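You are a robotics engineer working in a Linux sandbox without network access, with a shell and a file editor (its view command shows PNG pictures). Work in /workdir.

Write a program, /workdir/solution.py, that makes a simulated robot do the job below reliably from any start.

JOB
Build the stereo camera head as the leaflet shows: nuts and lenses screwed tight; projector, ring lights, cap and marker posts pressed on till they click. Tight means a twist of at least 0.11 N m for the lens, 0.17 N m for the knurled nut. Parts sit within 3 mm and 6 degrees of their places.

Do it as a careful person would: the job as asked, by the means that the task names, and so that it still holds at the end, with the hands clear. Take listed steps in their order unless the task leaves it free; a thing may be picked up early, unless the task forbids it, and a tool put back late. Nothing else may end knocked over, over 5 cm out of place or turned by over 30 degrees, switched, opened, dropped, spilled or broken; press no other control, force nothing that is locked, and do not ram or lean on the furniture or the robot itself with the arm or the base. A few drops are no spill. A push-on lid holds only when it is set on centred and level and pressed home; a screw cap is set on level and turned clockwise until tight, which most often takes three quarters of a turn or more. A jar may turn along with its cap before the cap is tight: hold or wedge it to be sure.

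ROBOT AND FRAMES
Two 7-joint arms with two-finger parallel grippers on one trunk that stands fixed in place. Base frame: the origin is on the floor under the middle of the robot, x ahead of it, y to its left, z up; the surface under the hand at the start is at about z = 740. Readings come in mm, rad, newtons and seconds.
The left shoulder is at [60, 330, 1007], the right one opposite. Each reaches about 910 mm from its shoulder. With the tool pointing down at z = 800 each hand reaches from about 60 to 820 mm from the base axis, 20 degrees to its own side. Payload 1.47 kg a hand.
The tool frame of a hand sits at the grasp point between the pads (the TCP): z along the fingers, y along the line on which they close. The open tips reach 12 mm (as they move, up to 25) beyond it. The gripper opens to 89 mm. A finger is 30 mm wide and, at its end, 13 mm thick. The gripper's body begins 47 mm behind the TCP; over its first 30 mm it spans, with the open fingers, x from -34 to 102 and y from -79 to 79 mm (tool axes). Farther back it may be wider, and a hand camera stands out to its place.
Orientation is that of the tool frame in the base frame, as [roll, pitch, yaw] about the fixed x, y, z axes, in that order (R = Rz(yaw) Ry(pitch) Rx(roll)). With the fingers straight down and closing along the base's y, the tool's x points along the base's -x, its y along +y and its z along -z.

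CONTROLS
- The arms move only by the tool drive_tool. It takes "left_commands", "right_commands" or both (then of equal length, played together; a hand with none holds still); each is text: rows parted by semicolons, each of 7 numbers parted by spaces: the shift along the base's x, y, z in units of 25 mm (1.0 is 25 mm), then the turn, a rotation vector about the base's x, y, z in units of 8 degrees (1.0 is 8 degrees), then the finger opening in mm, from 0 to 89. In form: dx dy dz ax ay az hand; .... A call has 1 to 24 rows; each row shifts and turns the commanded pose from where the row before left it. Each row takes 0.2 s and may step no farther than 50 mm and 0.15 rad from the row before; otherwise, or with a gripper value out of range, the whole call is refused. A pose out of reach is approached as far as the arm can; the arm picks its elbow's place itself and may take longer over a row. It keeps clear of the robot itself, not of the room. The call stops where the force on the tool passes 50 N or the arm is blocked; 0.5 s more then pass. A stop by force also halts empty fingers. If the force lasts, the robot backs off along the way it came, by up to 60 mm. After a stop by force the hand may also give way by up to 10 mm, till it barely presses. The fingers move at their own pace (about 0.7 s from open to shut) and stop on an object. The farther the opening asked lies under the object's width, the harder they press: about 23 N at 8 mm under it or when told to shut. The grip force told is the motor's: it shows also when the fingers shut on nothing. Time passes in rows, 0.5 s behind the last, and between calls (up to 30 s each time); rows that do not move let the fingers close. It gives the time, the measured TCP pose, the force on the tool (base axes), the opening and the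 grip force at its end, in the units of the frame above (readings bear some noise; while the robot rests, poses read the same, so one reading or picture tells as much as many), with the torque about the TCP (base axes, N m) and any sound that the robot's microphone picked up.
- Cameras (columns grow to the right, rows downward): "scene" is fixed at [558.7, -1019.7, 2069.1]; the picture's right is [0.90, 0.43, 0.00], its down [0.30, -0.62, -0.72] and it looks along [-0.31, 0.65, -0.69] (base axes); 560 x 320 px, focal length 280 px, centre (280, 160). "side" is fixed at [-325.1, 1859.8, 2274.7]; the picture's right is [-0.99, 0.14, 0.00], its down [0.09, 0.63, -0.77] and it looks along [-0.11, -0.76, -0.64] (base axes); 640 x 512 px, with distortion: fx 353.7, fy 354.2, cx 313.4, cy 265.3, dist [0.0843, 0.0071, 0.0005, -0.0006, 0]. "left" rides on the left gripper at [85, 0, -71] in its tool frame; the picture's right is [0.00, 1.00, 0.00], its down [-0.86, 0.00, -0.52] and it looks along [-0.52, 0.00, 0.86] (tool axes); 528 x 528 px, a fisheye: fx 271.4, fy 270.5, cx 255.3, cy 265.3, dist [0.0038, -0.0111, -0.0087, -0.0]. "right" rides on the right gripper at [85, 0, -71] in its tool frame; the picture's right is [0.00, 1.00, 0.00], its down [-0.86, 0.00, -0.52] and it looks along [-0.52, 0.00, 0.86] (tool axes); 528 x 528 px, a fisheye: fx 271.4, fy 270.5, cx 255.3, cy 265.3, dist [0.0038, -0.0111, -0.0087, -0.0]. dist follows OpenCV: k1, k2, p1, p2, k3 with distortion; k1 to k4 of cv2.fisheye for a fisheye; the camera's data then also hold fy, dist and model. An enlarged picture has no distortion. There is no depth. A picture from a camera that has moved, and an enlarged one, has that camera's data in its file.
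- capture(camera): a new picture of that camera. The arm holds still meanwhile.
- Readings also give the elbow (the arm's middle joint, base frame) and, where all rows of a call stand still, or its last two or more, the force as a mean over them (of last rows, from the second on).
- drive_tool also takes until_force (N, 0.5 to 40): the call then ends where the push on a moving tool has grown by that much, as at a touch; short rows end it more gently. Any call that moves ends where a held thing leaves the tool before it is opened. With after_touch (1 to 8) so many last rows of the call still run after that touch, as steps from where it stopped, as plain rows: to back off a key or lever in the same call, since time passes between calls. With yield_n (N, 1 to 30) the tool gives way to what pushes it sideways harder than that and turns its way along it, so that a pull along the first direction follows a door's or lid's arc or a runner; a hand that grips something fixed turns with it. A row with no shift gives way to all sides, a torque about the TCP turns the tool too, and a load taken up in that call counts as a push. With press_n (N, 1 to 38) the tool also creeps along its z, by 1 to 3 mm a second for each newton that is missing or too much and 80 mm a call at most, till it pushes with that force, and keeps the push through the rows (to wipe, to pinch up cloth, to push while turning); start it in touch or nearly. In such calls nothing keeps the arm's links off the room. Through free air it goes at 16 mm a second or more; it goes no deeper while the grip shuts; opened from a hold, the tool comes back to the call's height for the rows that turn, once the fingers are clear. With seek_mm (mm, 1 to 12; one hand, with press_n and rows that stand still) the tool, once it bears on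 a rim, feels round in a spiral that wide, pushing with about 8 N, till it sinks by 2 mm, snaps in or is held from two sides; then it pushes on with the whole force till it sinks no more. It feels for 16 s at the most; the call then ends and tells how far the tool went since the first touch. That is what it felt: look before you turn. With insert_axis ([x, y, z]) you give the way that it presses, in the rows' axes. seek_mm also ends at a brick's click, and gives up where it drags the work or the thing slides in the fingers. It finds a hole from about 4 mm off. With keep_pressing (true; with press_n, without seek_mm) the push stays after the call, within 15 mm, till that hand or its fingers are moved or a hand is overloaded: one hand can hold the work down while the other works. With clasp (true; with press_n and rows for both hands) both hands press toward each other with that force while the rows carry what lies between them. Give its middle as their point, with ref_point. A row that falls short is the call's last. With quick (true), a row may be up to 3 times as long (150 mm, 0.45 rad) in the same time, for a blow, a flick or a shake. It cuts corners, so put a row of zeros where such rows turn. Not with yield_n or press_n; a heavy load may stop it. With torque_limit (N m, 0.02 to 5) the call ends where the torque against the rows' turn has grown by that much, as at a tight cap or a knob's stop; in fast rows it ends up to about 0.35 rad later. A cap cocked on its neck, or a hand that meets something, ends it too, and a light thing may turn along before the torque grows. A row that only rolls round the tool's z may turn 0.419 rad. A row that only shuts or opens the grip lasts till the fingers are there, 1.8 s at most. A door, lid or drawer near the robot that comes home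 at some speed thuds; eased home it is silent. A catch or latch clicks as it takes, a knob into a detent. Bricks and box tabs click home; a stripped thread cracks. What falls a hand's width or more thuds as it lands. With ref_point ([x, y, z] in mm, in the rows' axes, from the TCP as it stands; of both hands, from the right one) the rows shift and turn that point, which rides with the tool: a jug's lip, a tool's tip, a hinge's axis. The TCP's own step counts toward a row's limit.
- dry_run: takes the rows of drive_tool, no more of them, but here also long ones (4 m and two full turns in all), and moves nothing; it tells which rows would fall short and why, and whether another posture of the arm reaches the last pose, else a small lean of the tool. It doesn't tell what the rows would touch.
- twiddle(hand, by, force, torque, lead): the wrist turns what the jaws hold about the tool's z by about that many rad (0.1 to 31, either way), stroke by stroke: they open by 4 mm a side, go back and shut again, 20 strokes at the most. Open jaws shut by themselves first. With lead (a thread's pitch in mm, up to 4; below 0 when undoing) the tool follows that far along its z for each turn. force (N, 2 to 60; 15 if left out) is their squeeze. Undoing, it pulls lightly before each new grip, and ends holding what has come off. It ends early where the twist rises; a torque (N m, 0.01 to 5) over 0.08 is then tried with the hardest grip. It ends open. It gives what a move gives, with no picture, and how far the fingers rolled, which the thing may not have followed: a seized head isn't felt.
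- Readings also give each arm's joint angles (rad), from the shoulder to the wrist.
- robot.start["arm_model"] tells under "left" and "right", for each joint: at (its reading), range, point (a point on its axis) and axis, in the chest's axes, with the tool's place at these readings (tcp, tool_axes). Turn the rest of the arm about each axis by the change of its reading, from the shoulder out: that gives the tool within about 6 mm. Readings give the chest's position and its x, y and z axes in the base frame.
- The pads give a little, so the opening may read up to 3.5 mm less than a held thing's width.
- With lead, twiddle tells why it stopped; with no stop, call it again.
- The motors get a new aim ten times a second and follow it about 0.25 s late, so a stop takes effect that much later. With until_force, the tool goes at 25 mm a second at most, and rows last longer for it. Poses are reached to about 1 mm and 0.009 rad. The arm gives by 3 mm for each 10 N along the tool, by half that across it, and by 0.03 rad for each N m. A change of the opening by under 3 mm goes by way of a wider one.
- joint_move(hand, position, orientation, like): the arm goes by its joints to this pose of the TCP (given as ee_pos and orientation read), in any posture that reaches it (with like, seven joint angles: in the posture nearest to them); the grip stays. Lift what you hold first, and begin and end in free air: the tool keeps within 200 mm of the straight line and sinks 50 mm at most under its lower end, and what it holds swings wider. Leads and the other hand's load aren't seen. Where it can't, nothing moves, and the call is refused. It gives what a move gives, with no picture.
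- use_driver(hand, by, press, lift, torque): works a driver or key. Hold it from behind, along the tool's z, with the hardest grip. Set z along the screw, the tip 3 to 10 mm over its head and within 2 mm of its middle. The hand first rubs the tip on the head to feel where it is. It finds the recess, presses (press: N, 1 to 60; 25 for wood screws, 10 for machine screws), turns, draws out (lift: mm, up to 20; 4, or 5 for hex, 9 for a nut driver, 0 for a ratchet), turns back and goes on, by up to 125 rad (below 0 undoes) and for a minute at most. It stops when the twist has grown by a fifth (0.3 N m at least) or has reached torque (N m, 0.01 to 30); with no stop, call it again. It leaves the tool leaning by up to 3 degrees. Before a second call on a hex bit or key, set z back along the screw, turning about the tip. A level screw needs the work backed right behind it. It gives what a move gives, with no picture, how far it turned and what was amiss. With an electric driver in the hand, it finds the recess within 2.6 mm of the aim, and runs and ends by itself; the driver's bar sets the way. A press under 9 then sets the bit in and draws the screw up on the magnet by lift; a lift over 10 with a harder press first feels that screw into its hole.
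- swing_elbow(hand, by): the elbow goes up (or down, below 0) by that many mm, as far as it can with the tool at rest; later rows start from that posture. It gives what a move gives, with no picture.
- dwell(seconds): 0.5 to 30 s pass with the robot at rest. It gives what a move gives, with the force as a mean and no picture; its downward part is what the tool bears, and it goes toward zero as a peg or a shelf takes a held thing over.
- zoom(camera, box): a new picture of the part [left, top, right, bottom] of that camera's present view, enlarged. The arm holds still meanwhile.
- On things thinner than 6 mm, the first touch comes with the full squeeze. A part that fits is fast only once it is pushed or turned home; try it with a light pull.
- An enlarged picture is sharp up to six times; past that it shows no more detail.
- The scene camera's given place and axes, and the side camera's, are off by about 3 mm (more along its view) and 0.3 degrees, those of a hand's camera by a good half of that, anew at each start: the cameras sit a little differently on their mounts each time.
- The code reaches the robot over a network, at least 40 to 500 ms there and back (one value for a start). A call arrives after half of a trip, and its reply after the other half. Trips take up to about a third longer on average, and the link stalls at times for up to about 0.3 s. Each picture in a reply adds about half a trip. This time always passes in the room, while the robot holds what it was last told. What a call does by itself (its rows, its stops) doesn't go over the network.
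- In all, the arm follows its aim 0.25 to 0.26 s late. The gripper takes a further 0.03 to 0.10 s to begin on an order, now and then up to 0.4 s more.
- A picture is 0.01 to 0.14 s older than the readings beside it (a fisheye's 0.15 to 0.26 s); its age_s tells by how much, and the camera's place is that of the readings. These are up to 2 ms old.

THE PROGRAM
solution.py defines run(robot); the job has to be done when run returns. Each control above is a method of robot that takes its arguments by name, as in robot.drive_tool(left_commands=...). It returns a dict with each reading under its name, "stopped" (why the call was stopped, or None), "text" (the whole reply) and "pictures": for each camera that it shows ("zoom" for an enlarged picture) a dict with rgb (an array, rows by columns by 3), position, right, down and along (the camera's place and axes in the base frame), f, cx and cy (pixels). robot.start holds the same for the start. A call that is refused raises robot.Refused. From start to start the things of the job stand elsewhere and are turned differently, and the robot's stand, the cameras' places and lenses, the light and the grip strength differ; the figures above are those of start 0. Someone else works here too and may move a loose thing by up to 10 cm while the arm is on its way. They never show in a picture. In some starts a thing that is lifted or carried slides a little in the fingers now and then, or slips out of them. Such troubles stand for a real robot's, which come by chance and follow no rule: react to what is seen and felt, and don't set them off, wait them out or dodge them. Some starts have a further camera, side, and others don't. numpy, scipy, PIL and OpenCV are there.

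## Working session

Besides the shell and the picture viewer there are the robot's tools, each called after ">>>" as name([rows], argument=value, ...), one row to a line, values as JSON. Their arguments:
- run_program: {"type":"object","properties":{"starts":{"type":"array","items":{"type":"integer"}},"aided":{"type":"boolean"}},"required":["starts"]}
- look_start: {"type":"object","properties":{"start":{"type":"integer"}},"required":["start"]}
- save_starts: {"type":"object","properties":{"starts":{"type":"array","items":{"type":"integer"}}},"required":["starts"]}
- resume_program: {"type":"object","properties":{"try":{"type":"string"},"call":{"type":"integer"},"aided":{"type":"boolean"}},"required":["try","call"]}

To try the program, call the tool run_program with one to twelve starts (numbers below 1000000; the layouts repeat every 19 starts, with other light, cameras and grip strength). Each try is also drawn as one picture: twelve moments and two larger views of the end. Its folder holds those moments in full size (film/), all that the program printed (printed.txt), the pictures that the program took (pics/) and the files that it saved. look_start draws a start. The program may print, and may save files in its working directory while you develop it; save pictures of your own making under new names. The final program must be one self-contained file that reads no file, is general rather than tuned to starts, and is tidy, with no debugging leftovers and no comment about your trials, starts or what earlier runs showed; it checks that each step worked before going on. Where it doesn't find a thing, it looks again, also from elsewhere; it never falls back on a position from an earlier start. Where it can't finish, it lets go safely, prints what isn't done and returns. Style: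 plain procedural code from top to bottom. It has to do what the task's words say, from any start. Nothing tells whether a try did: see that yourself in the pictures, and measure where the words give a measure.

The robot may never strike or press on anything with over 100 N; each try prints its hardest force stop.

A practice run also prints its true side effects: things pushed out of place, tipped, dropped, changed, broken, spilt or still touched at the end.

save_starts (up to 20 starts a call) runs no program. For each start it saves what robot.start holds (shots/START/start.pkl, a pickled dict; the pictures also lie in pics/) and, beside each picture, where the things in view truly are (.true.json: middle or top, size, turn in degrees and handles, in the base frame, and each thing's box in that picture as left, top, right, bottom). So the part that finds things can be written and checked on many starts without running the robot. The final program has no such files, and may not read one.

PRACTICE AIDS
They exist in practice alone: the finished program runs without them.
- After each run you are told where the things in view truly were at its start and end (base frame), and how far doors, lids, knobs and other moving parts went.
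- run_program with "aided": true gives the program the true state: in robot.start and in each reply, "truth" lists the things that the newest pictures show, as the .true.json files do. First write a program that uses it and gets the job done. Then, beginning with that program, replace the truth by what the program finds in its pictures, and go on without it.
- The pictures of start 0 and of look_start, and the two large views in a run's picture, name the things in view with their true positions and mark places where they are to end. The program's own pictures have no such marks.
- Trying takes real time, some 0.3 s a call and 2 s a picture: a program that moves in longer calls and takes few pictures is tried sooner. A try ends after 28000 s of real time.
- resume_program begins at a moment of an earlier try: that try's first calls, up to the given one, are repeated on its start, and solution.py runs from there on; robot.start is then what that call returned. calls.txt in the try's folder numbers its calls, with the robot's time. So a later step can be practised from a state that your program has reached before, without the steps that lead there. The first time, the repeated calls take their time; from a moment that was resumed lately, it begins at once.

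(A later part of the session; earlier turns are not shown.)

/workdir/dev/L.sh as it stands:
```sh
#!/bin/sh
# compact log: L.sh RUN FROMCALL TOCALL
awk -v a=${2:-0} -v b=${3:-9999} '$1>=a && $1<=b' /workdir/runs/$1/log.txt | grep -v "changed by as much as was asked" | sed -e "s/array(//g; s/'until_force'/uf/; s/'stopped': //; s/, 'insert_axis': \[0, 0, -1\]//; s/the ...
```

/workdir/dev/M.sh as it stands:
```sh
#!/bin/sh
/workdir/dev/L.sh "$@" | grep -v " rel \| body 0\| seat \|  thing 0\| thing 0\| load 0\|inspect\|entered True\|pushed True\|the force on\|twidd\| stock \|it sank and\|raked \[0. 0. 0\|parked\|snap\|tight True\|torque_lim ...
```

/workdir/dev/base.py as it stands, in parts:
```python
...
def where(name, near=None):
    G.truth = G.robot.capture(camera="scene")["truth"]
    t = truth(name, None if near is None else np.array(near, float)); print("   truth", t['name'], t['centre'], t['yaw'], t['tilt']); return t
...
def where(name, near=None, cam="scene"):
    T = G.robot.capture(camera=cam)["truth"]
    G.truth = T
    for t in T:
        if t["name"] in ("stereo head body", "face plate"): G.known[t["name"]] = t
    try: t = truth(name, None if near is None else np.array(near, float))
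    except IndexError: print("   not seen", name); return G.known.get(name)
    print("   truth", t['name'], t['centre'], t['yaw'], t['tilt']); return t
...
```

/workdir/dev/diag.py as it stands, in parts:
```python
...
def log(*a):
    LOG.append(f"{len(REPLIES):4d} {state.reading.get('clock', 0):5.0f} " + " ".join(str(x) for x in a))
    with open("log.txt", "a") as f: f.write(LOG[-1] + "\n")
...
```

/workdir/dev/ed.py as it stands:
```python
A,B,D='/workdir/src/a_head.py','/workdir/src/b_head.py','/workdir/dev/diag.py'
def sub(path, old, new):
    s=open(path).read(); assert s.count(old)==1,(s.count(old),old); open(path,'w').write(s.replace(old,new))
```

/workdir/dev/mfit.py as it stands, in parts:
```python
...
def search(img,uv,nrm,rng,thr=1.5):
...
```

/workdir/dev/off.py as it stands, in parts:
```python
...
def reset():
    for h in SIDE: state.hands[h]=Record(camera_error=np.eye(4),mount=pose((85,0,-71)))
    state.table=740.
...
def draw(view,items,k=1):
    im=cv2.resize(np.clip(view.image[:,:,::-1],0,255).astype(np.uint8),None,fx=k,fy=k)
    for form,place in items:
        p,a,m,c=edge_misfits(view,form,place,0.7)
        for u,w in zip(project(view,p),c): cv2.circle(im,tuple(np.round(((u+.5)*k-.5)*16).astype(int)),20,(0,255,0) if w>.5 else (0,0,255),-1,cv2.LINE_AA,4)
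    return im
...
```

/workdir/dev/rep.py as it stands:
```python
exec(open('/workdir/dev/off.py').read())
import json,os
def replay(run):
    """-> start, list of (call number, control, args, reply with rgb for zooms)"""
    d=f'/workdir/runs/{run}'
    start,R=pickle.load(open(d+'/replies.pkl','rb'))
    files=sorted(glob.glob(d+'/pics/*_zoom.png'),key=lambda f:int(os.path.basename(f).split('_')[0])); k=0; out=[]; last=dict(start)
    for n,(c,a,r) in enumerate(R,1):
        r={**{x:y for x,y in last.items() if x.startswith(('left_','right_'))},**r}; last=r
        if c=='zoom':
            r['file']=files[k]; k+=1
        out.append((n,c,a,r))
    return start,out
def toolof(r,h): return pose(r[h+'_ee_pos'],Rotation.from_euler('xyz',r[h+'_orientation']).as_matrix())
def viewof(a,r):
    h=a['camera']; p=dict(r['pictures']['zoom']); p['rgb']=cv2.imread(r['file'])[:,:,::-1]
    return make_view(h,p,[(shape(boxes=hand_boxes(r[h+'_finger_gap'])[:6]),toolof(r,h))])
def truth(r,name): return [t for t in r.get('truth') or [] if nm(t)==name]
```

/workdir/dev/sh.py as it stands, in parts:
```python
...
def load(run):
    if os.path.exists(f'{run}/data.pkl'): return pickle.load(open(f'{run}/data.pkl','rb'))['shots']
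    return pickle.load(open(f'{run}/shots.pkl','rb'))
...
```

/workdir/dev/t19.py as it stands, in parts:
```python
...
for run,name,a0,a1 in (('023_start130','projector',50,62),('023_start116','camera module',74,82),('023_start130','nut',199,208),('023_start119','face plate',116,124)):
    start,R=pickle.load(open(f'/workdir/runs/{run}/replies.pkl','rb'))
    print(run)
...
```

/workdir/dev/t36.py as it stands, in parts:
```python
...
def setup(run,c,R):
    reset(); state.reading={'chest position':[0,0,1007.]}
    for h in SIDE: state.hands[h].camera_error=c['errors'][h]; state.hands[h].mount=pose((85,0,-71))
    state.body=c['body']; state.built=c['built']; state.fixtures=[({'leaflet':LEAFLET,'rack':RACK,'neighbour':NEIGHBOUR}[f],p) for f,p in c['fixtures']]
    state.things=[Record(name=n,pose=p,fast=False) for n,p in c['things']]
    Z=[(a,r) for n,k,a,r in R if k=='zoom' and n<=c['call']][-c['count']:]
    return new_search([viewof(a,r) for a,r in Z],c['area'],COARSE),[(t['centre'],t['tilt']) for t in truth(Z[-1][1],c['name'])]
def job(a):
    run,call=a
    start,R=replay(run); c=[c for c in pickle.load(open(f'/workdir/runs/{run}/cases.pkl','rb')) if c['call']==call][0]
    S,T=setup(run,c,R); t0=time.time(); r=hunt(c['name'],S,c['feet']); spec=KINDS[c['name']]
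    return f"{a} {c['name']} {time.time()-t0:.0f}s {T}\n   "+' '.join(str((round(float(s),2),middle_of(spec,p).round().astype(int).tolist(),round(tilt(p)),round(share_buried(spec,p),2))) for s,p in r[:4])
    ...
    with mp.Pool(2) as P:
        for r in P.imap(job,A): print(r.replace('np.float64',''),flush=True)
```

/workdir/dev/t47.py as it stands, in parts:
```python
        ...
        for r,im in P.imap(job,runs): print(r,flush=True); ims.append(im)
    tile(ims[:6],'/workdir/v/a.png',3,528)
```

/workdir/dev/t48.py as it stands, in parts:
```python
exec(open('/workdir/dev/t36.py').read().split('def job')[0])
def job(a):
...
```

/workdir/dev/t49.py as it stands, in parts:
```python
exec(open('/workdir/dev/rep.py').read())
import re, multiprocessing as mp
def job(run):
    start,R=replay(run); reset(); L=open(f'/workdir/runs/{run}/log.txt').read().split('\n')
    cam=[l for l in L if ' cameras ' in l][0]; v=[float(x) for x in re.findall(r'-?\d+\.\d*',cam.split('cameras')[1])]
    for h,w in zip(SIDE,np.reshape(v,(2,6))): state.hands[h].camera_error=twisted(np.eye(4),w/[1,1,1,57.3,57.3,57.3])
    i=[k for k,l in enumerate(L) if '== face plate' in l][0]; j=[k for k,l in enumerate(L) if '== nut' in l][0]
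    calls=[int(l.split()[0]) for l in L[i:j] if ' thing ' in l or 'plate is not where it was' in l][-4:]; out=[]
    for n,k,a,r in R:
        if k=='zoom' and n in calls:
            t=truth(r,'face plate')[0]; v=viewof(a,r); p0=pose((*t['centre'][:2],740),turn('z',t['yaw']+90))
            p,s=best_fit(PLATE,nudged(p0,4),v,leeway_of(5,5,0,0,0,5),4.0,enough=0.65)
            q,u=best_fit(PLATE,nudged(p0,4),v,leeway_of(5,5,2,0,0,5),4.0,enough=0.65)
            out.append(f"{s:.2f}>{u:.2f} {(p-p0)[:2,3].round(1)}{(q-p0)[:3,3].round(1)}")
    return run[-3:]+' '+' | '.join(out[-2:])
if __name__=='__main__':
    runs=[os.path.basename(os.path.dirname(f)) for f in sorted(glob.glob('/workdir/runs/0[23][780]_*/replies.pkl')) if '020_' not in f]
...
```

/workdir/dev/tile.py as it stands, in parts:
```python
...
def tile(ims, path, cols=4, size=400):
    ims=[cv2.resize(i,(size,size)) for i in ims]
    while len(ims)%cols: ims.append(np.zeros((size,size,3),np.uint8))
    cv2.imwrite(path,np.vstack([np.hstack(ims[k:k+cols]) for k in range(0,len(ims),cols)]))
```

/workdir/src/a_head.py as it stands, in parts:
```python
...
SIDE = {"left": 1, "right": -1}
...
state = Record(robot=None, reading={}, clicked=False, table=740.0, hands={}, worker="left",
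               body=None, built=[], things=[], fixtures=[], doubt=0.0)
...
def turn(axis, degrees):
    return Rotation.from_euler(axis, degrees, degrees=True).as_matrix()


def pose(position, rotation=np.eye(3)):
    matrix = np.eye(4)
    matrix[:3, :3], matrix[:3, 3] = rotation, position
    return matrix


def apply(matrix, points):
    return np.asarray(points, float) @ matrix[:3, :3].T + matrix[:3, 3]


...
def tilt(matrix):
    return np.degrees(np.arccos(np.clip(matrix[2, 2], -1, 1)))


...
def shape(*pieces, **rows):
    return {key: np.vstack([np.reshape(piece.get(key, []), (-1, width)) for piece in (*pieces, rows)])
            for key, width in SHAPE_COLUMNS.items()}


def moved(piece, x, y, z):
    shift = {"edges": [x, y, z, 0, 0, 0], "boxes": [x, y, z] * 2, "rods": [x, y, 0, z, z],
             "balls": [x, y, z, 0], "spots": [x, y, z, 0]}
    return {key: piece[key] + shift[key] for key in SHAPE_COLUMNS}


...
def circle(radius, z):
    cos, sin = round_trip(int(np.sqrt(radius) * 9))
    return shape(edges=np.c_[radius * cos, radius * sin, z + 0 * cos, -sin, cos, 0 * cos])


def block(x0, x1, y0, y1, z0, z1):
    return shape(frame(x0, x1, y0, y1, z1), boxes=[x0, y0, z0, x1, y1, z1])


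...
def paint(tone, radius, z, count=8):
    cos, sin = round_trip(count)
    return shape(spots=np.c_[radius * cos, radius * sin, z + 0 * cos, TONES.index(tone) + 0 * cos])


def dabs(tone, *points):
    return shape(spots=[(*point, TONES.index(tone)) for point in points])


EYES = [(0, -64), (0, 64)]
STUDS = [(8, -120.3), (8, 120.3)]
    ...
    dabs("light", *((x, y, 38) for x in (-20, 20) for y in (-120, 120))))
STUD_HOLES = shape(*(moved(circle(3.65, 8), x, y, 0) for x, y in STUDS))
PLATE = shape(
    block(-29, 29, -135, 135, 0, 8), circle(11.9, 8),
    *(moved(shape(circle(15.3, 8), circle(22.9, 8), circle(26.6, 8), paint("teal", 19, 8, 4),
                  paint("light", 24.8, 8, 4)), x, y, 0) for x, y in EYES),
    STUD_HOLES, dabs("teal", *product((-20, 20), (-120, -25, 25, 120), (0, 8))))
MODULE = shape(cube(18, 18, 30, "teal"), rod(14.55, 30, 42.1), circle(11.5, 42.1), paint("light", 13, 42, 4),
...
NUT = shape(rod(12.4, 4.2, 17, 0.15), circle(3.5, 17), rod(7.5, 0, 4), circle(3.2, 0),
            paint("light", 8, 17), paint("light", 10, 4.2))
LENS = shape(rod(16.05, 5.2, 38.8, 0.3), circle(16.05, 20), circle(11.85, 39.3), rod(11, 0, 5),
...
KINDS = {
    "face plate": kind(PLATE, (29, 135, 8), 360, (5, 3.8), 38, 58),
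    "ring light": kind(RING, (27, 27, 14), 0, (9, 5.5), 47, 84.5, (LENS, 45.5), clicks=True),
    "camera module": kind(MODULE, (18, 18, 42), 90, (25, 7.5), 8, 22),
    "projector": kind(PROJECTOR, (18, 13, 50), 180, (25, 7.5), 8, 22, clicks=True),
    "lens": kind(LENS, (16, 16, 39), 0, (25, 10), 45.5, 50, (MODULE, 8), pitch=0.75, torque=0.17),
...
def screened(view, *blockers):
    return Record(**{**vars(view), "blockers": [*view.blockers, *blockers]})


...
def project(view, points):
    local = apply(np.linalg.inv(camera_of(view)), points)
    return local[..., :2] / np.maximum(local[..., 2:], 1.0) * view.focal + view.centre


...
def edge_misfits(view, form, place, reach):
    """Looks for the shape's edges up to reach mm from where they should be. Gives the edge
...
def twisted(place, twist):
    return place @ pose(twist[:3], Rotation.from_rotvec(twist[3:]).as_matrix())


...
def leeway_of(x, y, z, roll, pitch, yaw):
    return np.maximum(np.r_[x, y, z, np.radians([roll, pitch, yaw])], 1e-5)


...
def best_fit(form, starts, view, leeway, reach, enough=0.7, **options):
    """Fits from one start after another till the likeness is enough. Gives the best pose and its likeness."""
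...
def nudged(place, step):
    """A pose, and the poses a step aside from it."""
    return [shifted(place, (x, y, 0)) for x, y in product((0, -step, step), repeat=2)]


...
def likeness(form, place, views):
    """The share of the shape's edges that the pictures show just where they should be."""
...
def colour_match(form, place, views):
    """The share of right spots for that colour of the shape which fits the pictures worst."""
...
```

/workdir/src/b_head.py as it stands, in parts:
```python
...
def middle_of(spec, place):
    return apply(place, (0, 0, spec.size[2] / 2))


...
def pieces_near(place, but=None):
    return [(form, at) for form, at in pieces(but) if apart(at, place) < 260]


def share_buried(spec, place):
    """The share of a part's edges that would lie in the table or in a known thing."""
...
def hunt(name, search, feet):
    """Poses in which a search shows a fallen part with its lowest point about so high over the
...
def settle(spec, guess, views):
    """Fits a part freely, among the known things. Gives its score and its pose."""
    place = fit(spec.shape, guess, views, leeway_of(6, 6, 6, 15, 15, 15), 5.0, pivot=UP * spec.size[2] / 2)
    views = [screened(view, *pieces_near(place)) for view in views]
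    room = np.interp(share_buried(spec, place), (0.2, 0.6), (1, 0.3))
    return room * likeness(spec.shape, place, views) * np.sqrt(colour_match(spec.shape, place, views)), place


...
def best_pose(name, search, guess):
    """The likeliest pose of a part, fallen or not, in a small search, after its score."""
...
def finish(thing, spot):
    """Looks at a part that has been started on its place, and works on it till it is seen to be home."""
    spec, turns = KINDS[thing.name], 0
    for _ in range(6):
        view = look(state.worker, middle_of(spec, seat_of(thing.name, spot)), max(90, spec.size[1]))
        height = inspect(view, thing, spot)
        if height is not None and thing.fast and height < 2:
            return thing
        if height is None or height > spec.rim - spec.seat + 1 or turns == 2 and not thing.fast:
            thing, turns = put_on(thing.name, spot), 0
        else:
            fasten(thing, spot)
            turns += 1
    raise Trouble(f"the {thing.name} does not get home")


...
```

```bash
cd /workdir; cp src/a_head.py dev/a_v7.py; cp src/b_head.py dev/b_v7.py; awk '{print $2}' dev/mon.txt | sort -n | tail -1; for s in 210 198 199 245 220; do echo "--- $s"; dev/M.sh 031_start$s 0 900 210 | grep -v "plan (.*'tilt', 0, 0\| == \|cameras\|truth \[('\|leaflet" | head -24; done; grep -h leaflet runs/031_*/log.txt | cut -c1-120
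```

```text
1959
--- 210
 51 129 entered False
 55 138 !! back off the projector slipped out of the fingers score 0.77 [([545.0, -10.0, 773.0], 0)]
 71 176 on seat? True
 139 290 raked [-26.2 2.4 -0. ] 0.1
 459 943 drive {} {'the held thing left the tool'} [492.9, -125.4, 882.2] F [0.1, 0.5, -0.9] gap 13.3
 462 951 !! back off the marker post slipped out of the fingers score 0.77 [([410.0, 50.0, 789.0], 0), ([478.0, -96.0, 748.0], 88), ([593.0, -42.0, 789.0], 0)]
 478 981 on seat? False
 484 992 hunt marker post [ 343. 643. -275. 25.] [(0.58, [479, -96, 750], 86), (0.52, [479, -97, 751], 84), (0.46, [485, -74, 748], 93), (0.44, [482, -98, 750], 87), (0.4, [485, -75, 750], 99)] truth [([410.0, 
 491 1016 examined marker post 0.67 [478.4 -96.4 749. ] tilt 88 E [-0.4 0.4 -1. ] yaw 158.0 tilt 88 cpu 8
 491 1016 plan None
 491 1016 plan None
 496 1050 dragged [490.1 -57.7 747.7] [481.4 -13.6 747.7] [([410.0, 50.0, 789.0], 0), ([476.0, -92.0, 748.0], 88), ([593.0, -42.0, 789.0], 0)]
 503 1063 examined marker post 0.54 [484.9 -70.2 747.6] tilt 92 E [ -8.9 -21.8 0.4] yaw 152.0 tilt 88 cpu 8
 503 1063 plan None
 503 1063 plan None
 508 1095 dragged [ 469.7 -107.7 749. ] [ 444.7 -145.1 749. ] [([410.0, 50.0, 789.0], 0), ([465.0, -113.0, 748.0], 88), ([593.0, -42.0, 789.0], 0)]
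 515 1110 examined marker post 0.7 [ 465.1 -113.6 748.5] tilt 88 E [-0.1 0.6 -0.5] yaw 153.0 tilt 88 cpu 7
 515 1110 plan None
 515 1110 plan ('right', 184, (0.0, -90.0, -6.0, 0.3), 'tilt', 88, 90, 'at', [479.9, -75.9, 746.8]), 'yaw', -112, '->', -89, 31, 35)
 525 1142 drive {} {'the held thing left the tool'} [452.9, -149.3, 830.9] F [0.6, 0.3, 0.2] gap 13.8
 528 1152 !! back off the marker post slipped out of the fingers score 0.72 [([410.0, 50.0, 789.0], 0), ([456.0, -114.0, 748.0], 88), ([593.0, -42.0, 789.0], 0)]
 545 1184 on seat? False
 551 1196 hunt marker post [ 329. 629. -227. 73.] [(0.5, [457, -116, 747], 88), (0.47, [466, -94, 748], 91), (0.47, [466, -94, 748], 91), (0.43, [456, -114, 752], 80), (0.42, [456, -114, 752], 81)] truth [([410
 558 1220 examined marker post 0.71 [ 456.1 -114.6 748.4] tilt 88 E [-0.1 0.6 -0.4] yaw 148.0 tilt 88 cpu 7
--- 198
 96 206 drive {'press_n': 6, 'seek_mm': 3} {'went': '[-5.3, 0.7, -0.7]'} [539.6, 104.7, 788.6] F [-4.2, 1.0, 6.5] gap 36.3
 111 230 raked [-23.5 2.1 -0. ] 0.2
 147 288 drive {uf: 2} {'the held thing left the tool'} [552.5, -82.1, 844.1] F [-0.5, -0.6, 0.4] gap 20.1
 148 291 !! back off the nut slipped out of the fingers score 0.79 [([526.0, 351.0, 748.0], 0), ([483.0, -123.0, 752.0], 90)]
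 168 330 examined nut 0.32 [420. -5.9 826.7] tilt 114 E [ 63. -117.1 -74.7] yaw -144.0 tilt 90 cpu 8
 172 348 on seat? False
 178 358 hunt nut [ 403. 703. -232. 68.] [(0.44, [480, -125, 747], 21), (0.41, [478, -122, 744], 174), (0.39, [489, -121, 749], 94), (0.38, [563, -26, 796], 62), (0.35, [415, -111, 762], 64)] truth [([526.0, 35
 185 380 examined nut 0.5 [ 481.3 -122.1 751.4] tilt 35 E [ 1.7 -0.9 0.6] yaw -144.0 tilt 90 cpu 7
 192 403 examined nut 0.29 [563.2 -23. 799.4] tilt 62 E [ -80.2 -100. -47.4] yaw -144.0 tilt 90 cpu 7
 199 425 examined nut 0.28 [ 412.1 -109.4 763.6] tilt 68 E [ 70.9 -13.6 -11.6] yaw -144.0 tilt 90 cpu 5
 199 425 hunt nut [ 210 900 -560 560] [(0.38, [309, 252, 755], 82), (0.28, [395, -445, 753], 98), (0.25, [526, -558, 753], 98), (0.2, [626, -8, 753], 110), (0.2, [387, -97, 757], 70)] truth [([526.0, 351.0, 748
 206 450 examined nut 0.22 [333.9 269.4 747.8] tilt 70 E [192.1 81.6 0.2] yaw -87.0 tilt 0 cpu 3
 214 470 examined nut 0.22 [ 391.4 -447.8 746.9] tilt 90 E [ 91.6 324.8 5.1] yaw -144.0 tilt 90 cpu 3
 221 488 examined nut 0.4 [ 527.3 -570.1 749.6] tilt 77 E [-44.3 447.1 2.4] yaw -144.0 tilt 90 cpu 3
 237 523 on seat? False
 243 534 hunt nut [ 428. 728. -207. 93.] [(0.45, [477, -124, 746], 162), (0.43, [480, -121, 750], 17), (0.4, [564, -24, 796], 59), (0.36, [452, -93, 760], 62), (0.35, [490, -120, 752], 95)] truth [([526.0, 351.
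 250 555 examined nut 0.56 [ 482.5 -123.5 753.8] tilt 92 E [ 0.5 0.5 -1.8] yaw -144.0 tilt 90 cpu 5
 250 555 plan ('right', 104, (0.0, -67.5, 0.0, 0.3), 'tilt', 92, 28, 'at', [ 487.4, -130.4, 754. ]), 'yaw', 126, '->', -44, 37, 41)
 260 591 drive {} {'the held thing left the tool'} [455.8, -135.1, 837.4] F [0.5, 0.0, 0.5] gap 20.0
 263 599 !! back off the nut slipped out of the fingers score 0.74 [([526.0, 351.0, 748.0], 0), ([409.0, 217.0, 748.0], 0)]
 284 642 examined nut 0.81 [409.8 216.4 748.5] tilt 0 E [-0.8 0.6 -0.5] yaw 88.0 tilt 0 cpu 3
 429 981 !! back off the lens is not where it was score 0.0 [([441.0, 270.0, 759.0], 0), ([540.0, -26.0, 805.0], 0)]
 450 1021 examined lens 0.83 [441.4 268.9 759.5] tilt 0 E [-0.4 1.1 -0.5] yaw 51.0 tilt 0 cpu 2
 491 1078 entered False
--- 199
 127 265 !! back off the nut is not where it was score 0.0 [([631.0, 298.0, 748.0], 0), ([404.0, -160.0, 748.0], 0)]
 147 308 examined nut 0.77 [ 404.6 -160.1 748.5] tilt 0 E [-0.6 0.1 -0.5] yaw -163.0 tilt 0 cpu 3
 252 580 drive {} {'the held thing left the tool'} [513.8, -147.8, 853.5] F [-0.2, -0.1, -0.2] gap 27.2
 255 589 !! back off the lens slipped out of the fingers score 0.8 [([544.0, 282.0, 759.0], 0), ([517.0, -149.0, 759.0], 0)]
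 276 633 examined lens 0.81 [ 517.7 -149.1 759.5] tilt 0 E [-0.7 0.1 -0.5] yaw 121.0 tilt 0 cpu 4
 406 910 drive {} {'the held thing left the tool'} [461.8, -353.9, 860.3] F [0.0, 0.2, -0.2] gap 48.6
 409 919 !! back off the ring light slipped out of the fingers score 0.85 [([380.0, 172.0, 747.0], 0), ([462.0, -355.0, 747.0], 0)]
 430 962 examined ring light 0.93 [ 461.8 -354.9 747. ] tilt 0 E [ 0.2 -0.1 -0. ] yaw -92.0 tilt 0 cpu 1
 543 1156 end built 14 cpu 87
--- 245
 95 222 drive {'press_n': 6, 'seek_mm': 3} {'went': '[-8.0, -0.1, -0.1]'} [587.3, 106.9, 797.1] F [-0.3, 1.3, 5.7] gap 35.9
 110 251 raked [-53.3 2.9 -0. ] -0.1
 196 449 drive {uf: 2} {'the held thing left the tool'} [545.6, 377.5, 832.4] F [-0.2, -0.5, 0.5] gap 20.1
 197 452 !! back off the nut slipped out of the fingers score 0.68 [([547.0, 378.0, 748.0], 0), ([602.0, -81.0, 795.0], 0)]
 217 496 examined nut 0.74 [547.4 377.3 748.5] tilt 0 E [-0.4 0.7 -0.5] yaw -111.0 tilt 0 cpu 3
 498 1077 end built 14 cpu 64
--- 220
 120 207 pushed False
 135 226 pushed False
 302 549 !! back off the lens hangs askew in the fingers score 0.46 [([493.0, 116.0, 818.0], 11), ([494.0, -23.0, 805.0], 0)]
 308 557 set down [483.5 252.9 740. ] 0
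 328 592 examined lens 0.81 [479.3 262.6 759.5] tilt 0 E [-0.3 -0.6 -0.5] yaw -87.0 tilt 0 cpu 2
 512 868 end built 14 cpu 64
  15    24   leaflet [(array([755.3, -26.7]), 9), (array([ 625.7, -386.5]), 91)]
  15    20   leaflet [(array([830.8,  37.9]), 3), (array([ 676.7, -437.9]), 91)]
  15    22   leaflet [(array([826. ,  90.2]), 0), (array([ 675.2, -439.8]), 91)]
  15    20   leaflet [(array([756.6, 136.2]), -1), (array([ 674.6, -441.2]), 91)]
  16    21   leaflet [(array([821.8,  -6. ]), -1), (array([ 676.8, -487.6]), 91)]
  16    20   leaflet [(array([789.8,  33.4]), 5), (array([ 676.1, -435.4]), 91)]
  16    23   leaflet [(array([771.1, -95.6]), 2), (array([ 674.2, -490.3]), 91)]
  16    20   leaflet [(array([754.1,  45.5]), -6), (array([ 625.8, -484.1]), 91)]
  15    18   leaflet [(array([758.5, 116.7]), 0), (array([ 625.8, -437.2]), 91)]
  15    22   leaflet [(array([865.5,  46.7]), -6), (array([ 726.3, -439.9]), 90)]
```

```bash
cd /workdir; dev/L.sh 031_start210 40 56 230 | sed 's/np.float64//g'; echo; dev/L.sh 031_start198 485 500 230| sed 's/np.float64//g'; echo;  dev/L.sh 031_start245 90 100 230| sed 's/np.float64//g'; echo; dev/L.sh 031_start220 110 150 200| sed 's/np.float64//g'
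```

```text
 48 122 load 0.74 slid [ 0.4 -0.4 -0.3] [-0.8 -0.1 0.7] E [ 0. -1.4 0.4] yaw 90.0 tilt 0
 48 122 body 0.77 moved [0.2 0.8 0. ] -0.0 E [-0.6 -1.1 0. ] yaw -90.0 tilt 0
 48 122 seat 0.77 shift [0. 0.]
 49 125 rel [-0. -0.1 16.9] 0.3 {uf: 6}
 50 127 rel [-0.1 -0.7 15.8] 0.3 stop {uf: 3}
 51 129 drive {'press_n': 6, 'seek_mm': 3} {'it sank and bears again, or is held from two sides', 'went': '[0.4, -0.2, 0.3]', 'heard': 'snap'} [545.6, -11.1, 802.7] F [0.0, 1.4, 2.3] gap 34.0
 51 129 rel [ 0.3 -2. 12.5] 0.3 stop {'press_n': 6}
 51 129 entered False
 55 138 !! back off the projector slipped out of the fingers score 0.77 [([545.0, -10.0, 773.0], 0)]

 485 1071 rel [-0.9 -2.6 8.7] 0.3 {uf: 6}
 486 1072 rel [ 0.2 -1.6 8.4] 0.2 {uf: 6}
 487 1074 rel [ 0.7 -2. 7.4] 0.2 stop {uf: 3}
 488 1075 rel [1.5 0. 7.3] 0.4 {uf: 6}
 489 1076 rel [ 0.7 -0.1 8.9] 0.4 {uf: 6}
 490 1077 rel [ 1.3 -0.1 8.7] 0.1 {uf: 6}
 491 1078 rel [ 1.3 -0.9 7.5] 0.1 stop {uf: 3}
 491 1078 entered False
 495 1080 load 0.76 slid [-0.2 -0.1 -2.5] [ 0. -0.1 0. ] E [ 0.2 0.3 -0.2] yaw 41.0 tilt 0
 495 1080 body 0.73 moved [-0.5 0.1 0. ] 0.58 E [-0.9 0.3 0. ] yaw -89.0 tilt 0
 495 1080 seat 0.76 shift [-0.7 0.3]
 496 1083 rel [-4.7 -3.1 8. ] 0.2 {uf: 6}
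 497 1084 rel [-3.6 -2.2 7.9] 0.2 {uf: 6}
 498 1085 rel [-4. -1.7 9. ] 0.2 {uf: 6}
 499 1086 rel [-4.2 -1.7 4.8] 0.1 stop {uf: 3}
 500 1088 rel [-0.4 0.9 8.3] 0.4 {uf: 6}

 92 207 load 0.85 slid [ 0.4 -0.5 -4.6] [-1.5 0.2 0.3] E [-0.9 -0.2 -0.7] yaw -90.0 tilt 1
 92 207 body 0.76 moved [ 0.6 -0.3 0. ] -0.25 E [-0.4 0.3 0. ] yaw -90.0 tilt 0
 92 207 seat 0.76 shift [0. 0.]
 93 211 rel [-0.6 -0.1 16.4] 0.1 {uf: 6}
 94 213 rel [ 0. 0.2 12.4] 0.1 stop {uf: 3}
 95 222 drive {'press_n': 6, 'seek_mm': 3} {'went': '[-8.0, -0.1, -0.1]'} [587.3, 106.9, 797.1] F [-0.3, 1.3, 5.7] gap 35.9
 95 222 rel [-7.6 0. 0.1] 0.2 {'press_n': 6}
 95 222 entered True
 96 223 rel [-7.5 -0.1 0.1] 0.2 {}
 96 223 pushed True
 99 227 body 0.71 moved [ 2.4 -0.2 0. ] 1.84 E [-0.2 0.6 0. ] yaw -88.0 tilt 0
 99 227 inspect 0.8 height 0.1 off [-0.1 0.1] E [-0.1 0.6 -0.1] yaw -89.0 tilt 0
 99 227 == face plate (0, 0)

 112 190 load 0.86 slid [-0.4 0.1 1.2] [-0.2 0.1 0.2] E [ 0.5 -0.4 -1.1] yaw -90.0 tilt 0
 112 190 body 0.87 moved [-0.2 -0.4 0. ] -0.21 E [ 0.6 -0.7 0. ] yaw -90.0 tilt 0
 112 190 seat 0.87 shift [0. 0.]
 113 194 rel [ 0.1 0.1 25.2] 0.2 {uf: 6}
 114 196 rel [-0.5 0.4 13.4] 0.3 {uf: 3}
 114 196 entered True
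 115 197 rel [-0.3 0.1 5.7] 0.3 {uf: 6}
 116 199 rel [0.4 0.4 1.7] 0.1 stop {uf: 6}
 117 201 rel [0.2 0.3 1.7] 0.0 stop {uf: 10}
 118 203 rel [0.3 0.4 1.7] 0.1 stop {uf: 14}
 119 204 rel [0.8 0.1 1.6] 0.1 {uf: 20}
 120 207 rel [ 1.5 -0.3 -2.3] 0.3 stop {uf: 27}
 120 207 pushed False
 123 209 body 0.55 moved [-0.4 0.1 0. ] -0.18 E [-0.6 -0.4 0. ] yaw -90.0 tilt 0
 123 209 inspect 0.93 height 2.0 off [0.4 0.5] E [ 0.1 0. -2. ] yaw -90.0 tilt 0
 123 209 plan ('left', 9, (90.0, 7.0, 0.0, 1.0), 'tilt', 0, 0, 'at', [495.9, 41. , 780. ]), 'yaw', 90, '->', 90, 74, 74)
 125 211 thing 0.92 moved [-0.3 0.2 0. ] E [ 0.4 -0.2 -2. ] yaw -90.0 tilt 0
 127 214 thing 0.91 moved [0.4 0.1 0. ] E [-0. -0.3 -2. ] yaw -90.0 tilt 0
 131 218 rel [0.6 1. 1.9] 0.4 stop {uf: 6}
 132 220 rel [0.9 0.8 1.9] 0.4 stop {uf: 10}
 133 222 rel [0.8 0.7 1.9] 0.3 stop {uf: 14}
 134 223 rel [0.9 0.4 1.8] 0.3 {uf: 20}
 135 226 rel [ 1.1 -1.2 -2.8] 0.4 {uf: 27}
 135 226 pushed False
 138 229 body 0.65 moved [-0.4 0.3 0. ] -0.2 E [-0.2 -0.7 0. ] yaw -90.0 tilt 0
 138 229 inspect 0.89 height 1.2 off [ 0.6 -0.3] E [ 0.2 -1.4 -1.2] yaw -90.0 tilt 0
 138 229 plan ('left', 9, (90.0, 7.0, 0.0, 1.0), 'tilt', 0, 0, 'at', [495.8, 40.4, 779.2]), 'yaw', 90, '->', 90, 74, 74)
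 140 231 thing 0.89 moved [0.4 0.1 0. ] E [-0.3 -1.5 -1.2] yaw -90.0 tilt 0
 142 233 thing 0.89 moved [ 0.2 -0.2 0. ] E [-0.4 -1.2 -1.2] yaw -90.0 tilt 0
 145 235 pushed True
 148 238 body 0.79 moved [0.6 0.4 0. ] -0.21 E [-0.8 -1.1 0. ] yaw -90.0 tilt 0
 148 238 inspect 0.89 height 1.2 off [ 0.3 -0.4] E [-0.1 -1.7 -1.2] yaw -90.0 tilt 0
 148 238 == nut (8, -120.3)
 148 238 plan ('right', 0, (0.0, 0.0, 0.0, 1.0), 'tilt', 0, 0, 'at', [ 585.6, -225.7, 740. ]), 'yaw', -120, '->', -105, 41, 41)
```

```bash
cd /workdir; cat > dev/t50.py <<'E'
import glob,re,collections,numpy as np
H=collections.defaultdict(list); P=collections.defaultdict(list); T=collections.defaultdict(list)
for f in sorted(glob.glob('/workdir/runs/02[78]_*/log.txt')+glob.glob('/workdir/runs/03*/log.txt')):
    step=None; last=None; rel=None
    for l in open(f):
        m=re.search(r'== ([a-z ]+) \(',l)
        if m or ' truth [(' in l:
            if step and last is not None: H[step].append(last)
            step=m and m.group(1); last=None
        m=re.search(r'inspect ([\d.]+) height (-?[\d.]+)',l)
        if m: last=float(m.group(2)); T[step].append(float(m.group(1)))
        m=re.search(r' rel \[\s*\S+\s+\S+\s+(-?[\d.]+)',l)
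        if m: rel=float(m.group(1))
        if ' pushed ' in l: P[step].append(rel)
for k,v in H.items():
    v=np.array(v); p=np.array(P[k] or [0]); t=np.array(T[k])
    print(f"{k:14s} n={len(v)} inspect {v.mean():.2f}±{v.std():.2f} [{v.min()},{v.max()}]  pushed {p.mean():.2f}±{p.std():.2f} [{p.min()},{p.max()}] score min {np.sort(t)[:3]}")
E
python3 dev/t50.py
```

```text
projector      n=33 inspect 1.00±0.19 [0.6,1.4]  pushed 0.43±0.61 [-0.7,1.3] score min [0.53 0.54 0.55]
camera module  n=68 inspect 0.30±0.39 [-0.9,1.3]  pushed 0.34±0.59 [-2.6,1.4] score min [0.77 0.78 0.8 ]
face plate     n=34 inspect 1.07±0.31 [0.3,1.6]  pushed -0.07±2.07 [-6.0,4.3] score min [0.78 0.85 0.86]
nut            n=66 inspect 0.47±0.69 [-1.3,2.0]  pushed 0.00±0.00 [0,0] score min [0.65 0.66 0.66]
lens           n=63 inspect -0.32±0.42 [-1.1,0.6]  pushed 0.00±0.00 [0,0] score min [0.54 0.55 0.57]
cap            n=31 inspect -0.12±0.29 [-0.8,0.5]  pushed -0.41±0.73 [-2.3,0.9] score min [0.78 0.8  0.81]
ring light     n=62 inspect 0.16±0.90 [-1.4,1.8]  pushed 0.09±0.38 [-0.6,1.1] score min [0.78 0.79 0.79]
marker post    n=89 inspect 0.98±0.54 [-1.3,1.9]  pushed 0.42±0.39 [-0.8,1.5] score min [0.64 0.64 0.65]
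```

```bash
cd /workdir; export OMP_NUM_THREADS=1 OPENBLAS_NUM_THREADS=1; cat > dev/t51.py <<'E'
exec(open('/workdir/dev/rep.py').read())
import re, multiprocessing as mp
def job(run):
    start,R=replay(run); reset(); L=open(f'/workdir/runs/{run}/log.txt').read().split('\n')
    cam=[l for l in L if ' cameras ' in l][0]; v=[float(x) for x in re.findall(r'-?\d+\.\d*',cam.split('cameras')[1])]
    for h,w in zip(SIDE,np.reshape(v,(2,6))): state.hands[h].camera_error=twisted(np.eye(4),w/[1,1,1,57.3,57.3,57.3])
    i=[k for k,l in enumerate(L) if '== face plate' in l][0]; j=[k for k,l in enumerate(L) if '== nut' in l][0]
    calls=[int(l.split()[0]) for l in L[i:j] if ' thing ' in l][:8]; out=[]
    for n,k,a,r in R:
        if k=='zoom' and n in calls:
            t=truth(r,'face plate')[0]; v=viewof(a,r); p0=pose((*t['centre'][:2],740),turn('z',t['yaw']+90))
            if t['centre'][2]>746: continue
            q,u=best_fit(PLATE,nudged(p0,4),v,leeway_of(5,5,2,0,0,5),4.0,enough=0.65)
            if u<.7: continue
            row=[q[2,3]-740]
            for form in (shape(block(-29,29,-135,135,0,8)),*(shape(*(moved(circle(rad,8),x,y,0) for x,y in EYES)) for rad in (15.3,22.9,26.6))):
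                pts,ac,mis,cl=edge_misfits(v,form,q,1.0)
                loc=apply(np.linalg.inv(q),pts); 
                if len(form['boxes']): outv=np.where(np.abs(loc[:,:1])>28.9,np.sign(loc[:,:1])*[1,0,0],np.sign(loc[:,1:2])*[0,1,0])
                else:
                    outv=loc*[1,1,0]-np.sign(loc[:,1:2])*[0,64,0]; outv/=np.linalg.norm(outv,axis=1,keepdims=True)
                A=np.c_[((outv@q[:3,:3].T)*ac).sum(1),ac[:,2]]; w=cl/(1+(mis/.5)**2)
                row+=list(np.linalg.lstsq(A*w[:,None],mis*w,rcond=None)[0])
            out.append(row)
    return out
if __name__=='__main__':
    runs=[os.path.basename(os.path.dirname(f)) for f in sorted(glob.glob('/workdir/runs/028_*/replies.pkl')+glob.glob('/workdir/runs/03*/replies.pkl'))]
    with mp.Pool(2) as P: A=np.array([x for r in P.imap(job,runs) for x in r])
    print(len(A),'z | outline grow, dz | hole | inner | outer'); print(A.mean(0)); print(A.std(0))
E
python3 dev/t51.py
```

```text
73 z | outline grow, dz | hole | inner | outer
[ 0.84  0.13 -0.97  0.17 -0.2  -0.06  0.06 -0.09  0.05]
[ 0.31  4.05 13.1   0.09  0.24  0.06  0.15  0.09  0.21]
```

```bash
cd /workdir; export OMP_NUM_THREADS=1 OPENBLAS_NUM_THREADS=1; cat > /tmp/e1.py <<'E'
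exec(open('/workdir/dev/ed.py').read())
sub(A,'''STUD_HOLES = shape(*(moved(circle(3.65, 8), x, y, 0) for x, y in STUDS))
PLATE = shape(
    block(-29, 29, -135, 135, 0, 8), circle(11.9, 8),
    *(moved(shape(circle(15.3, 8), circle(22.9, 8), circle(26.6, 8), paint("teal", 19, 8, 4),
                  paint("light", 24.8, 8, 4)), x, y, 0) for x, y in EYES),
    STUD_HOLES, dabs("teal", *product((-20, 20), (-120, -25, 25, 120), (0, 8))))''','''STUD_HOLES = shape(*(moved(circle(3.65, 8.6), x, y, 0) for x, y in STUDS))
PLATE = shape(
    block(-29, 29, -135, 135, 0, 8.6), circle(11.9, 8.6),
    *(moved(shape(circle(15.45, 0), circle(22.85, 0.3), circle(26.5, 0.3), paint("teal", 19, 0, 4),
                  paint("light", 24.8, 0, 4)), x, y, 8.6) for x, y in EYES),
    STUD_HOLES, dabs("teal", *product((-20, 20), (-120, -25, 25, 120), (0, 8.6))))''')
sub(B,'thing.fast and height < 2:','thing.fast and height < 2.5:')
E
python3 /tmp/e1.py; cat > dev/t52.py <<'E'
exec(open('/workdir/dev/t36.py').read().split('def job')[0])
run='031_start198'
start,R=replay(run); C=pickle.load(open(f'/workdir/runs/{run}/cases.pkl','rb'))
ims=[]
for call in (185,250):
    c=[c for c in C if c['call']==call][0]
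    S,T=setup(run,c,R); spec=KINDS[c['name']]
    g=pose((487.4,-130.4,753),turn('z',126)@turn('y',90))
    s,p=settle(spec,g,S.views)
    for s,p in [(s,p)]+hunt(c['name'],S,c['feet'])[:3]:
        V=[screened(v,*pieces_near(p)) for v in S.views]
        print(call,round(s,2),middle_of(spec,p),round(tilt(p)),p[:3,2],'like',[round(likeness(spec.shape,p,[v]),2) for v in V],'col',colour_match(spec.shape,p,V),'bur',share_buried(spec,p))
    s,p=settle(spec,g,S.views)
    for v in S.views:
        v=screened(v,*pieces_near(p)); im=draw(v,[(spec.shape,p)],2); u=(project(v,middle_of(spec,p))*2).astype(int)
        im=cv2.getRectSubPix(im,(560,560),(float(u[0]),float(u[1]))); ims.append(im)
tile(ims,'/workdir/v/a.png',3,500)
E
python3 dev/t52.py
```

```text
185 0.54 [ 482.35 -123.54  753.82] 91 [-0.58  0.81 -0.02] like [np.float64(0.69), np.float64(0.68), np.float64(0.66)] col 0.56963843 bur 0.0
185 0.43 [ 483.22 -123.33  747.45] 24 [-0.37  0.18  0.91] like [np.float64(0.43), np.float64(0.34), np.float64(0.46)] col 0.921642 bur 0.0
185 0.42 [ 482.43 -119.44  756.1 ] 119 [ 0.75  0.45 -0.49] like [np.float64(0.35), np.float64(0.43), np.float64(0.43)] col 0.97467804 bur 0.0
185 0.41 [ 481.27 -120.18  752.5 ] 159 [ 0.28  0.22 -0.94] like [np.float64(0.33), np.float64(0.42), np.float64(0.43)] col 0.9473237 bur 0.0
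250 0.53 [ 482.51 -123.49  753.66] 92 [-0.58  0.81 -0.03] like [np.float64(0.68), np.float64(0.66), np.float64(0.64)] col 0.58019364 bur 0.0
250 0.43 [ 485.05 -118.72  757.62] 108 [ 0.78  0.54 -0.31] like [np.float64(0.37), np.float64(0.47), np.float64(0.42)] col 0.9350146 bur 0.0
250 0.39 [ 480.19 -120.4   747.92] 20 [-0.02 -0.34  0.94] like [np.float64(0.36), np.float64(0.28), np.float64(0.48)] col 0.9318513 bur 0.0
250 0.39 [ 482.73 -121.5   749.24] 30 [-0.48 -0.13  0.87] like [np.float64(0.33), np.float64(0.3), np.float64(0.46)] col 0.9583333 bur 0.0
```

View /workdir/v/a.png

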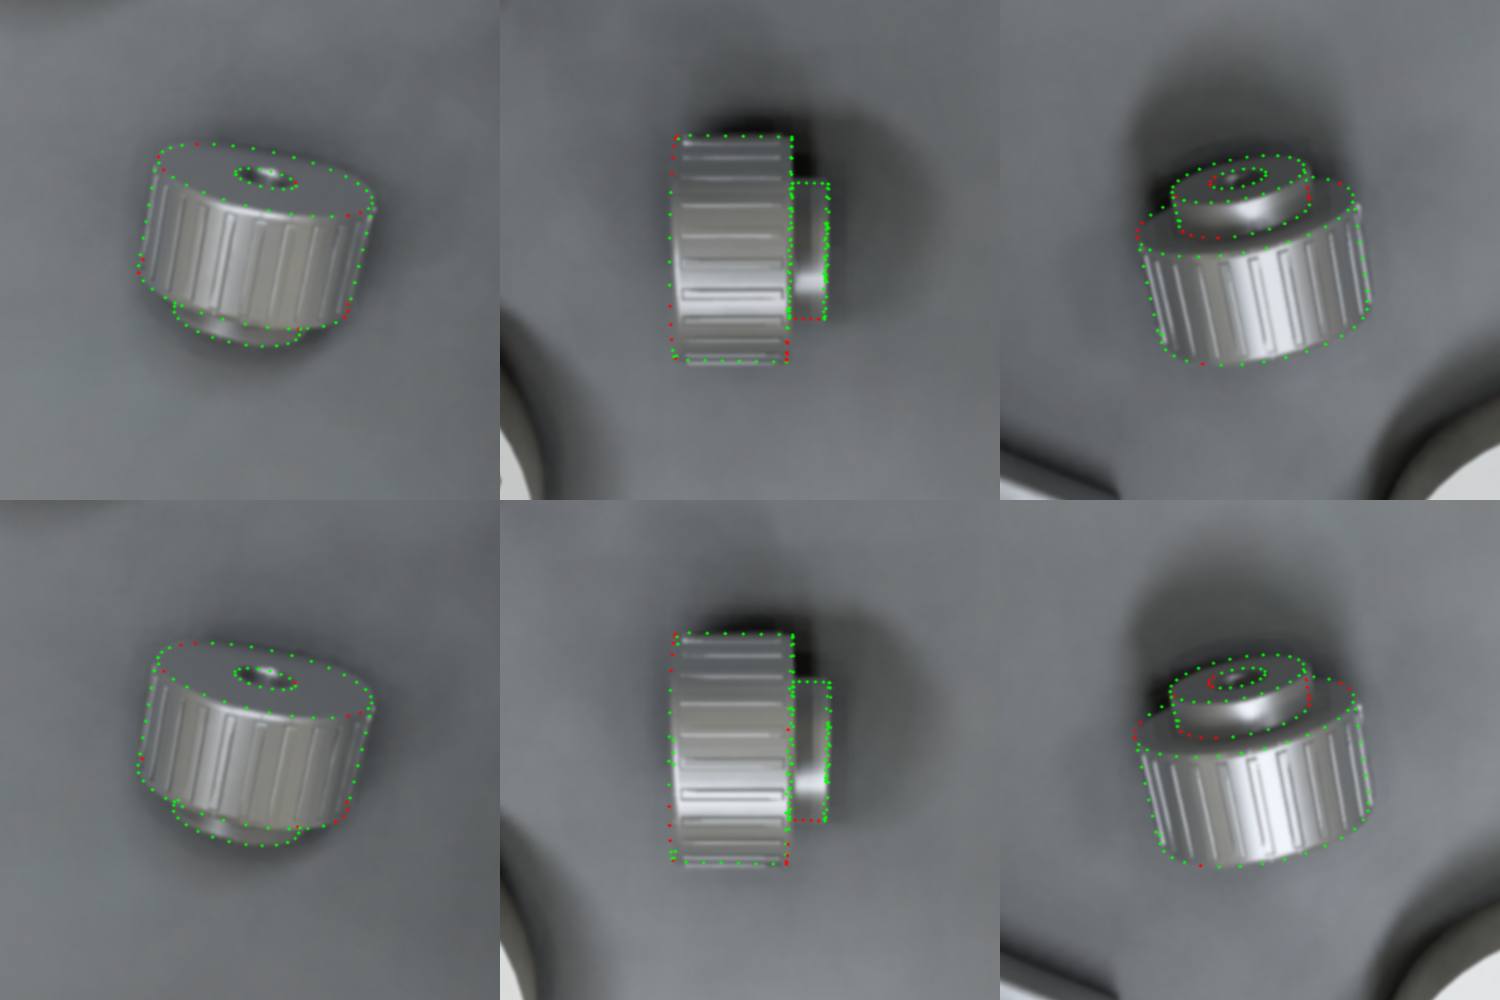

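```bash
cd /workdir; export OMP_NUM_THREADS=1 OPENBLAS_NUM_THREADS=1; cat > dev/t53.py <<'E'
exec(open('/workdir/dev/t36.py').read().split('def job')[0])
def job(a):
    run,call=a
    start,R=replay(run); c=[c for c in pickle.load(open(f'/workdir/runs/{run}/cases.pkl','rb')) if c['call']==call][0]
    S,T=setup(run,c,R); t0=time.time(); spec=KINDS[c['name']]; w=c['area'][1]-c['area'][0]
    if w<50: r=[best_pose(c['name'],S,pose((np.mean(c['area'][:2]),np.mean(c['area'][2:]),740)))]
    else: r=hunt(c['name'],S,c['feet'])[:2]
    def d(p): return min([(round(np.linalg.norm(middle_of(spec,p)-t[0])),t[1]) for t in T] or [(999,0)])
    return f"{run[1:3]}_{run[-3:]} {call} w{w:.0f} "+' | '.join(f"{s:.2f} tilt {tilt(p):.0f} off,tt {d(p)}" for s,p in r)
if __name__=='__main__':
    A=[]
    for f in sorted(glob.glob('/workdir/runs/02[678]_*/cases.pkl')+glob.glob('/workdir/runs/03*/cases.pkl')):
        run=os.path.basename(os.path.dirname(f))
        if os.path.exists(f'/workdir/runs/{run}/replies.pkl'):
            A+=[(run,c['call']) for c in pickle.load(open(f,'rb')) if c['name']==sys.argv[1] and c['area'][1]-c['area'][0]<400][:int(sys.argv[2])]
    with mp.Pool(2) as P:
        for r in P.imap(job,A): print(r,flush=True)
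E
python3 dev/t53.py nut 8 > /tmp/before.txt; cat > /tmp/e1.py <<'E'
exec(open('/workdir/dev/ed.py').read())
sub(A,'''paint("light", 8, 17), paint("light", 10, 4.2))''','''paint("light", 8, 17), paint("light", 9.3, 4.2), paint("light", 12.4, 8), paint("light", 12.4, 13))''')
E
python3 /tmp/e1.py; python3 dev/t53.py nut 8 > /tmp/after.txt; paste -d'\n' /tmp/before.txt /tmp/after.txt | awk 'NR%2{a=$0;next}{sub(/^[^ ]* [^ ]* [^ ]* /,"");print a "   ==>   " $0}'
```

```text
26_153 349 w40 0.31 tilt 66 off,tt (188, 41)   ==>   0.42 tilt 105 off,tt (184, 41)
26_153 359 w300 0.69 tilt 42 off,tt (1, 41) | 0.50 tilt 18 off,tt (4, 41)   ==>   0.67 tilt 42 off,tt (1, 41) | 0.49 tilt 18 off,tt (4, 41)
26_153 462 w40 0.79 tilt 0 off,tt (1, 0)   ==>   0.80 tilt 0 off,tt (1, 0)
26_157 542 w40 0.77 tilt 0 off,tt (1, 0)   ==>   0.77 tilt 0 off,tt (1, 0)
26_157 698 w40 0.75 tilt 0 off,tt (1, 0)   ==>   0.75 tilt 0 off,tt (1, 0)
26_162 576 w40 0.80 tilt 0 off,tt (1, 0)   ==>   0.80 tilt 0 off,tt (1, 0)
26_162 651 w40 0.74 tilt 0 off,tt (1, 0)   ==>   0.74 tilt 0 off,tt (1, 0)
27_204 202 w40 0.33 tilt 114 off,tt (206, 0)   ==>   0.34 tilt 114 off,tt (215, 0)
27_204 208 w300 0.44 tilt 60 off,tt (347, 0) | 0.35 tilt 121 off,tt (349, 0)   ==>   0.44 tilt 60 off,tt (347, 0) | 0.38 tilt 65 off,tt (331, 0)
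27_204 215 w40 0.25 tilt 116 off,tt (354, 0)   ==>   0.23 tilt 98 off,tt (361, 0)
27_204 222 w40 0.26 tilt 100 off,tt (355, 0)   ==>   0.28 tilt 107 off,tt (353, 0)
27_204 229 w40 0.26 tilt 90 off,tt (356, 0)   ==>   0.25 tilt 105 off,tt (362, 0)
27_204 237 w40 0.32 tilt 16 off,tt (283, 0)   ==>   0.33 tilt 83 off,tt (291, 0)
27_204 243 w40 0.42 tilt 78 off,tt (422, 0)   ==>   0.34 tilt 90 off,tt (410, 0)
27_204 250 w40 0.24 tilt 71 off,tt (284, 0)   ==>   0.23 tilt 71 off,tt (284, 0)
27_205 142 w40 0.67 tilt 0 off,tt (1, 0)   ==>   0.67 tilt 0 off,tt (1, 0)
28_245 159 w40 0.71 tilt 0 off,tt (1, 0)   ==>   0.71 tilt 0 off,tt (1, 0)
31_198 168 w40 0.32 tilt 114 off,tt (153, 90)   ==>   0.35 tilt 106 off,tt (140, 90)
31_198 178 w300 0.44 tilt 21 off,tt (6, 90) | 0.41 tilt 174 off,tt (9, 90)   ==>   0.51 tilt 90 off,tt (5, 90) | 0.42 tilt 174 off,tt (9, 90)
31_198 185 w40 0.50 tilt 35 off,tt (2, 90)   ==>   0.47 tilt 158 off,tt (3, 90)
31_198 192 w40 0.29 tilt 62 off,tt (137, 90)   ==>   0.27 tilt 62 off,tt (136, 90)
31_198 199 w40 0.28 tilt 98 off,tt (80, 90)   ==>   0.32 tilt 74 off,tt (80, 90)
31_198 206 w40 0.22 tilt 70 off,tt (209, 0)   ==>   0.17 tilt 70 off,tt (217, 0)
31_198 214 w40 0.22 tilt 90 off,tt (337, 90)   ==>   0.25 tilt 96 off,tt (337, 90)
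31_198 221 w40 0.40 tilt 77 off,tt (449, 90)   ==>   0.21 tilt 158 off,tt (441, 90)
31_199 147 w40 0.76 tilt 0 off,tt (1, 0)   ==>   0.76 tilt 0 off,tt (1, 0)
31_245 217 w40 0.74 tilt 0 off,tt (1, 0)   ==>   0.74 tilt 0 off,tt (1, 0)
```

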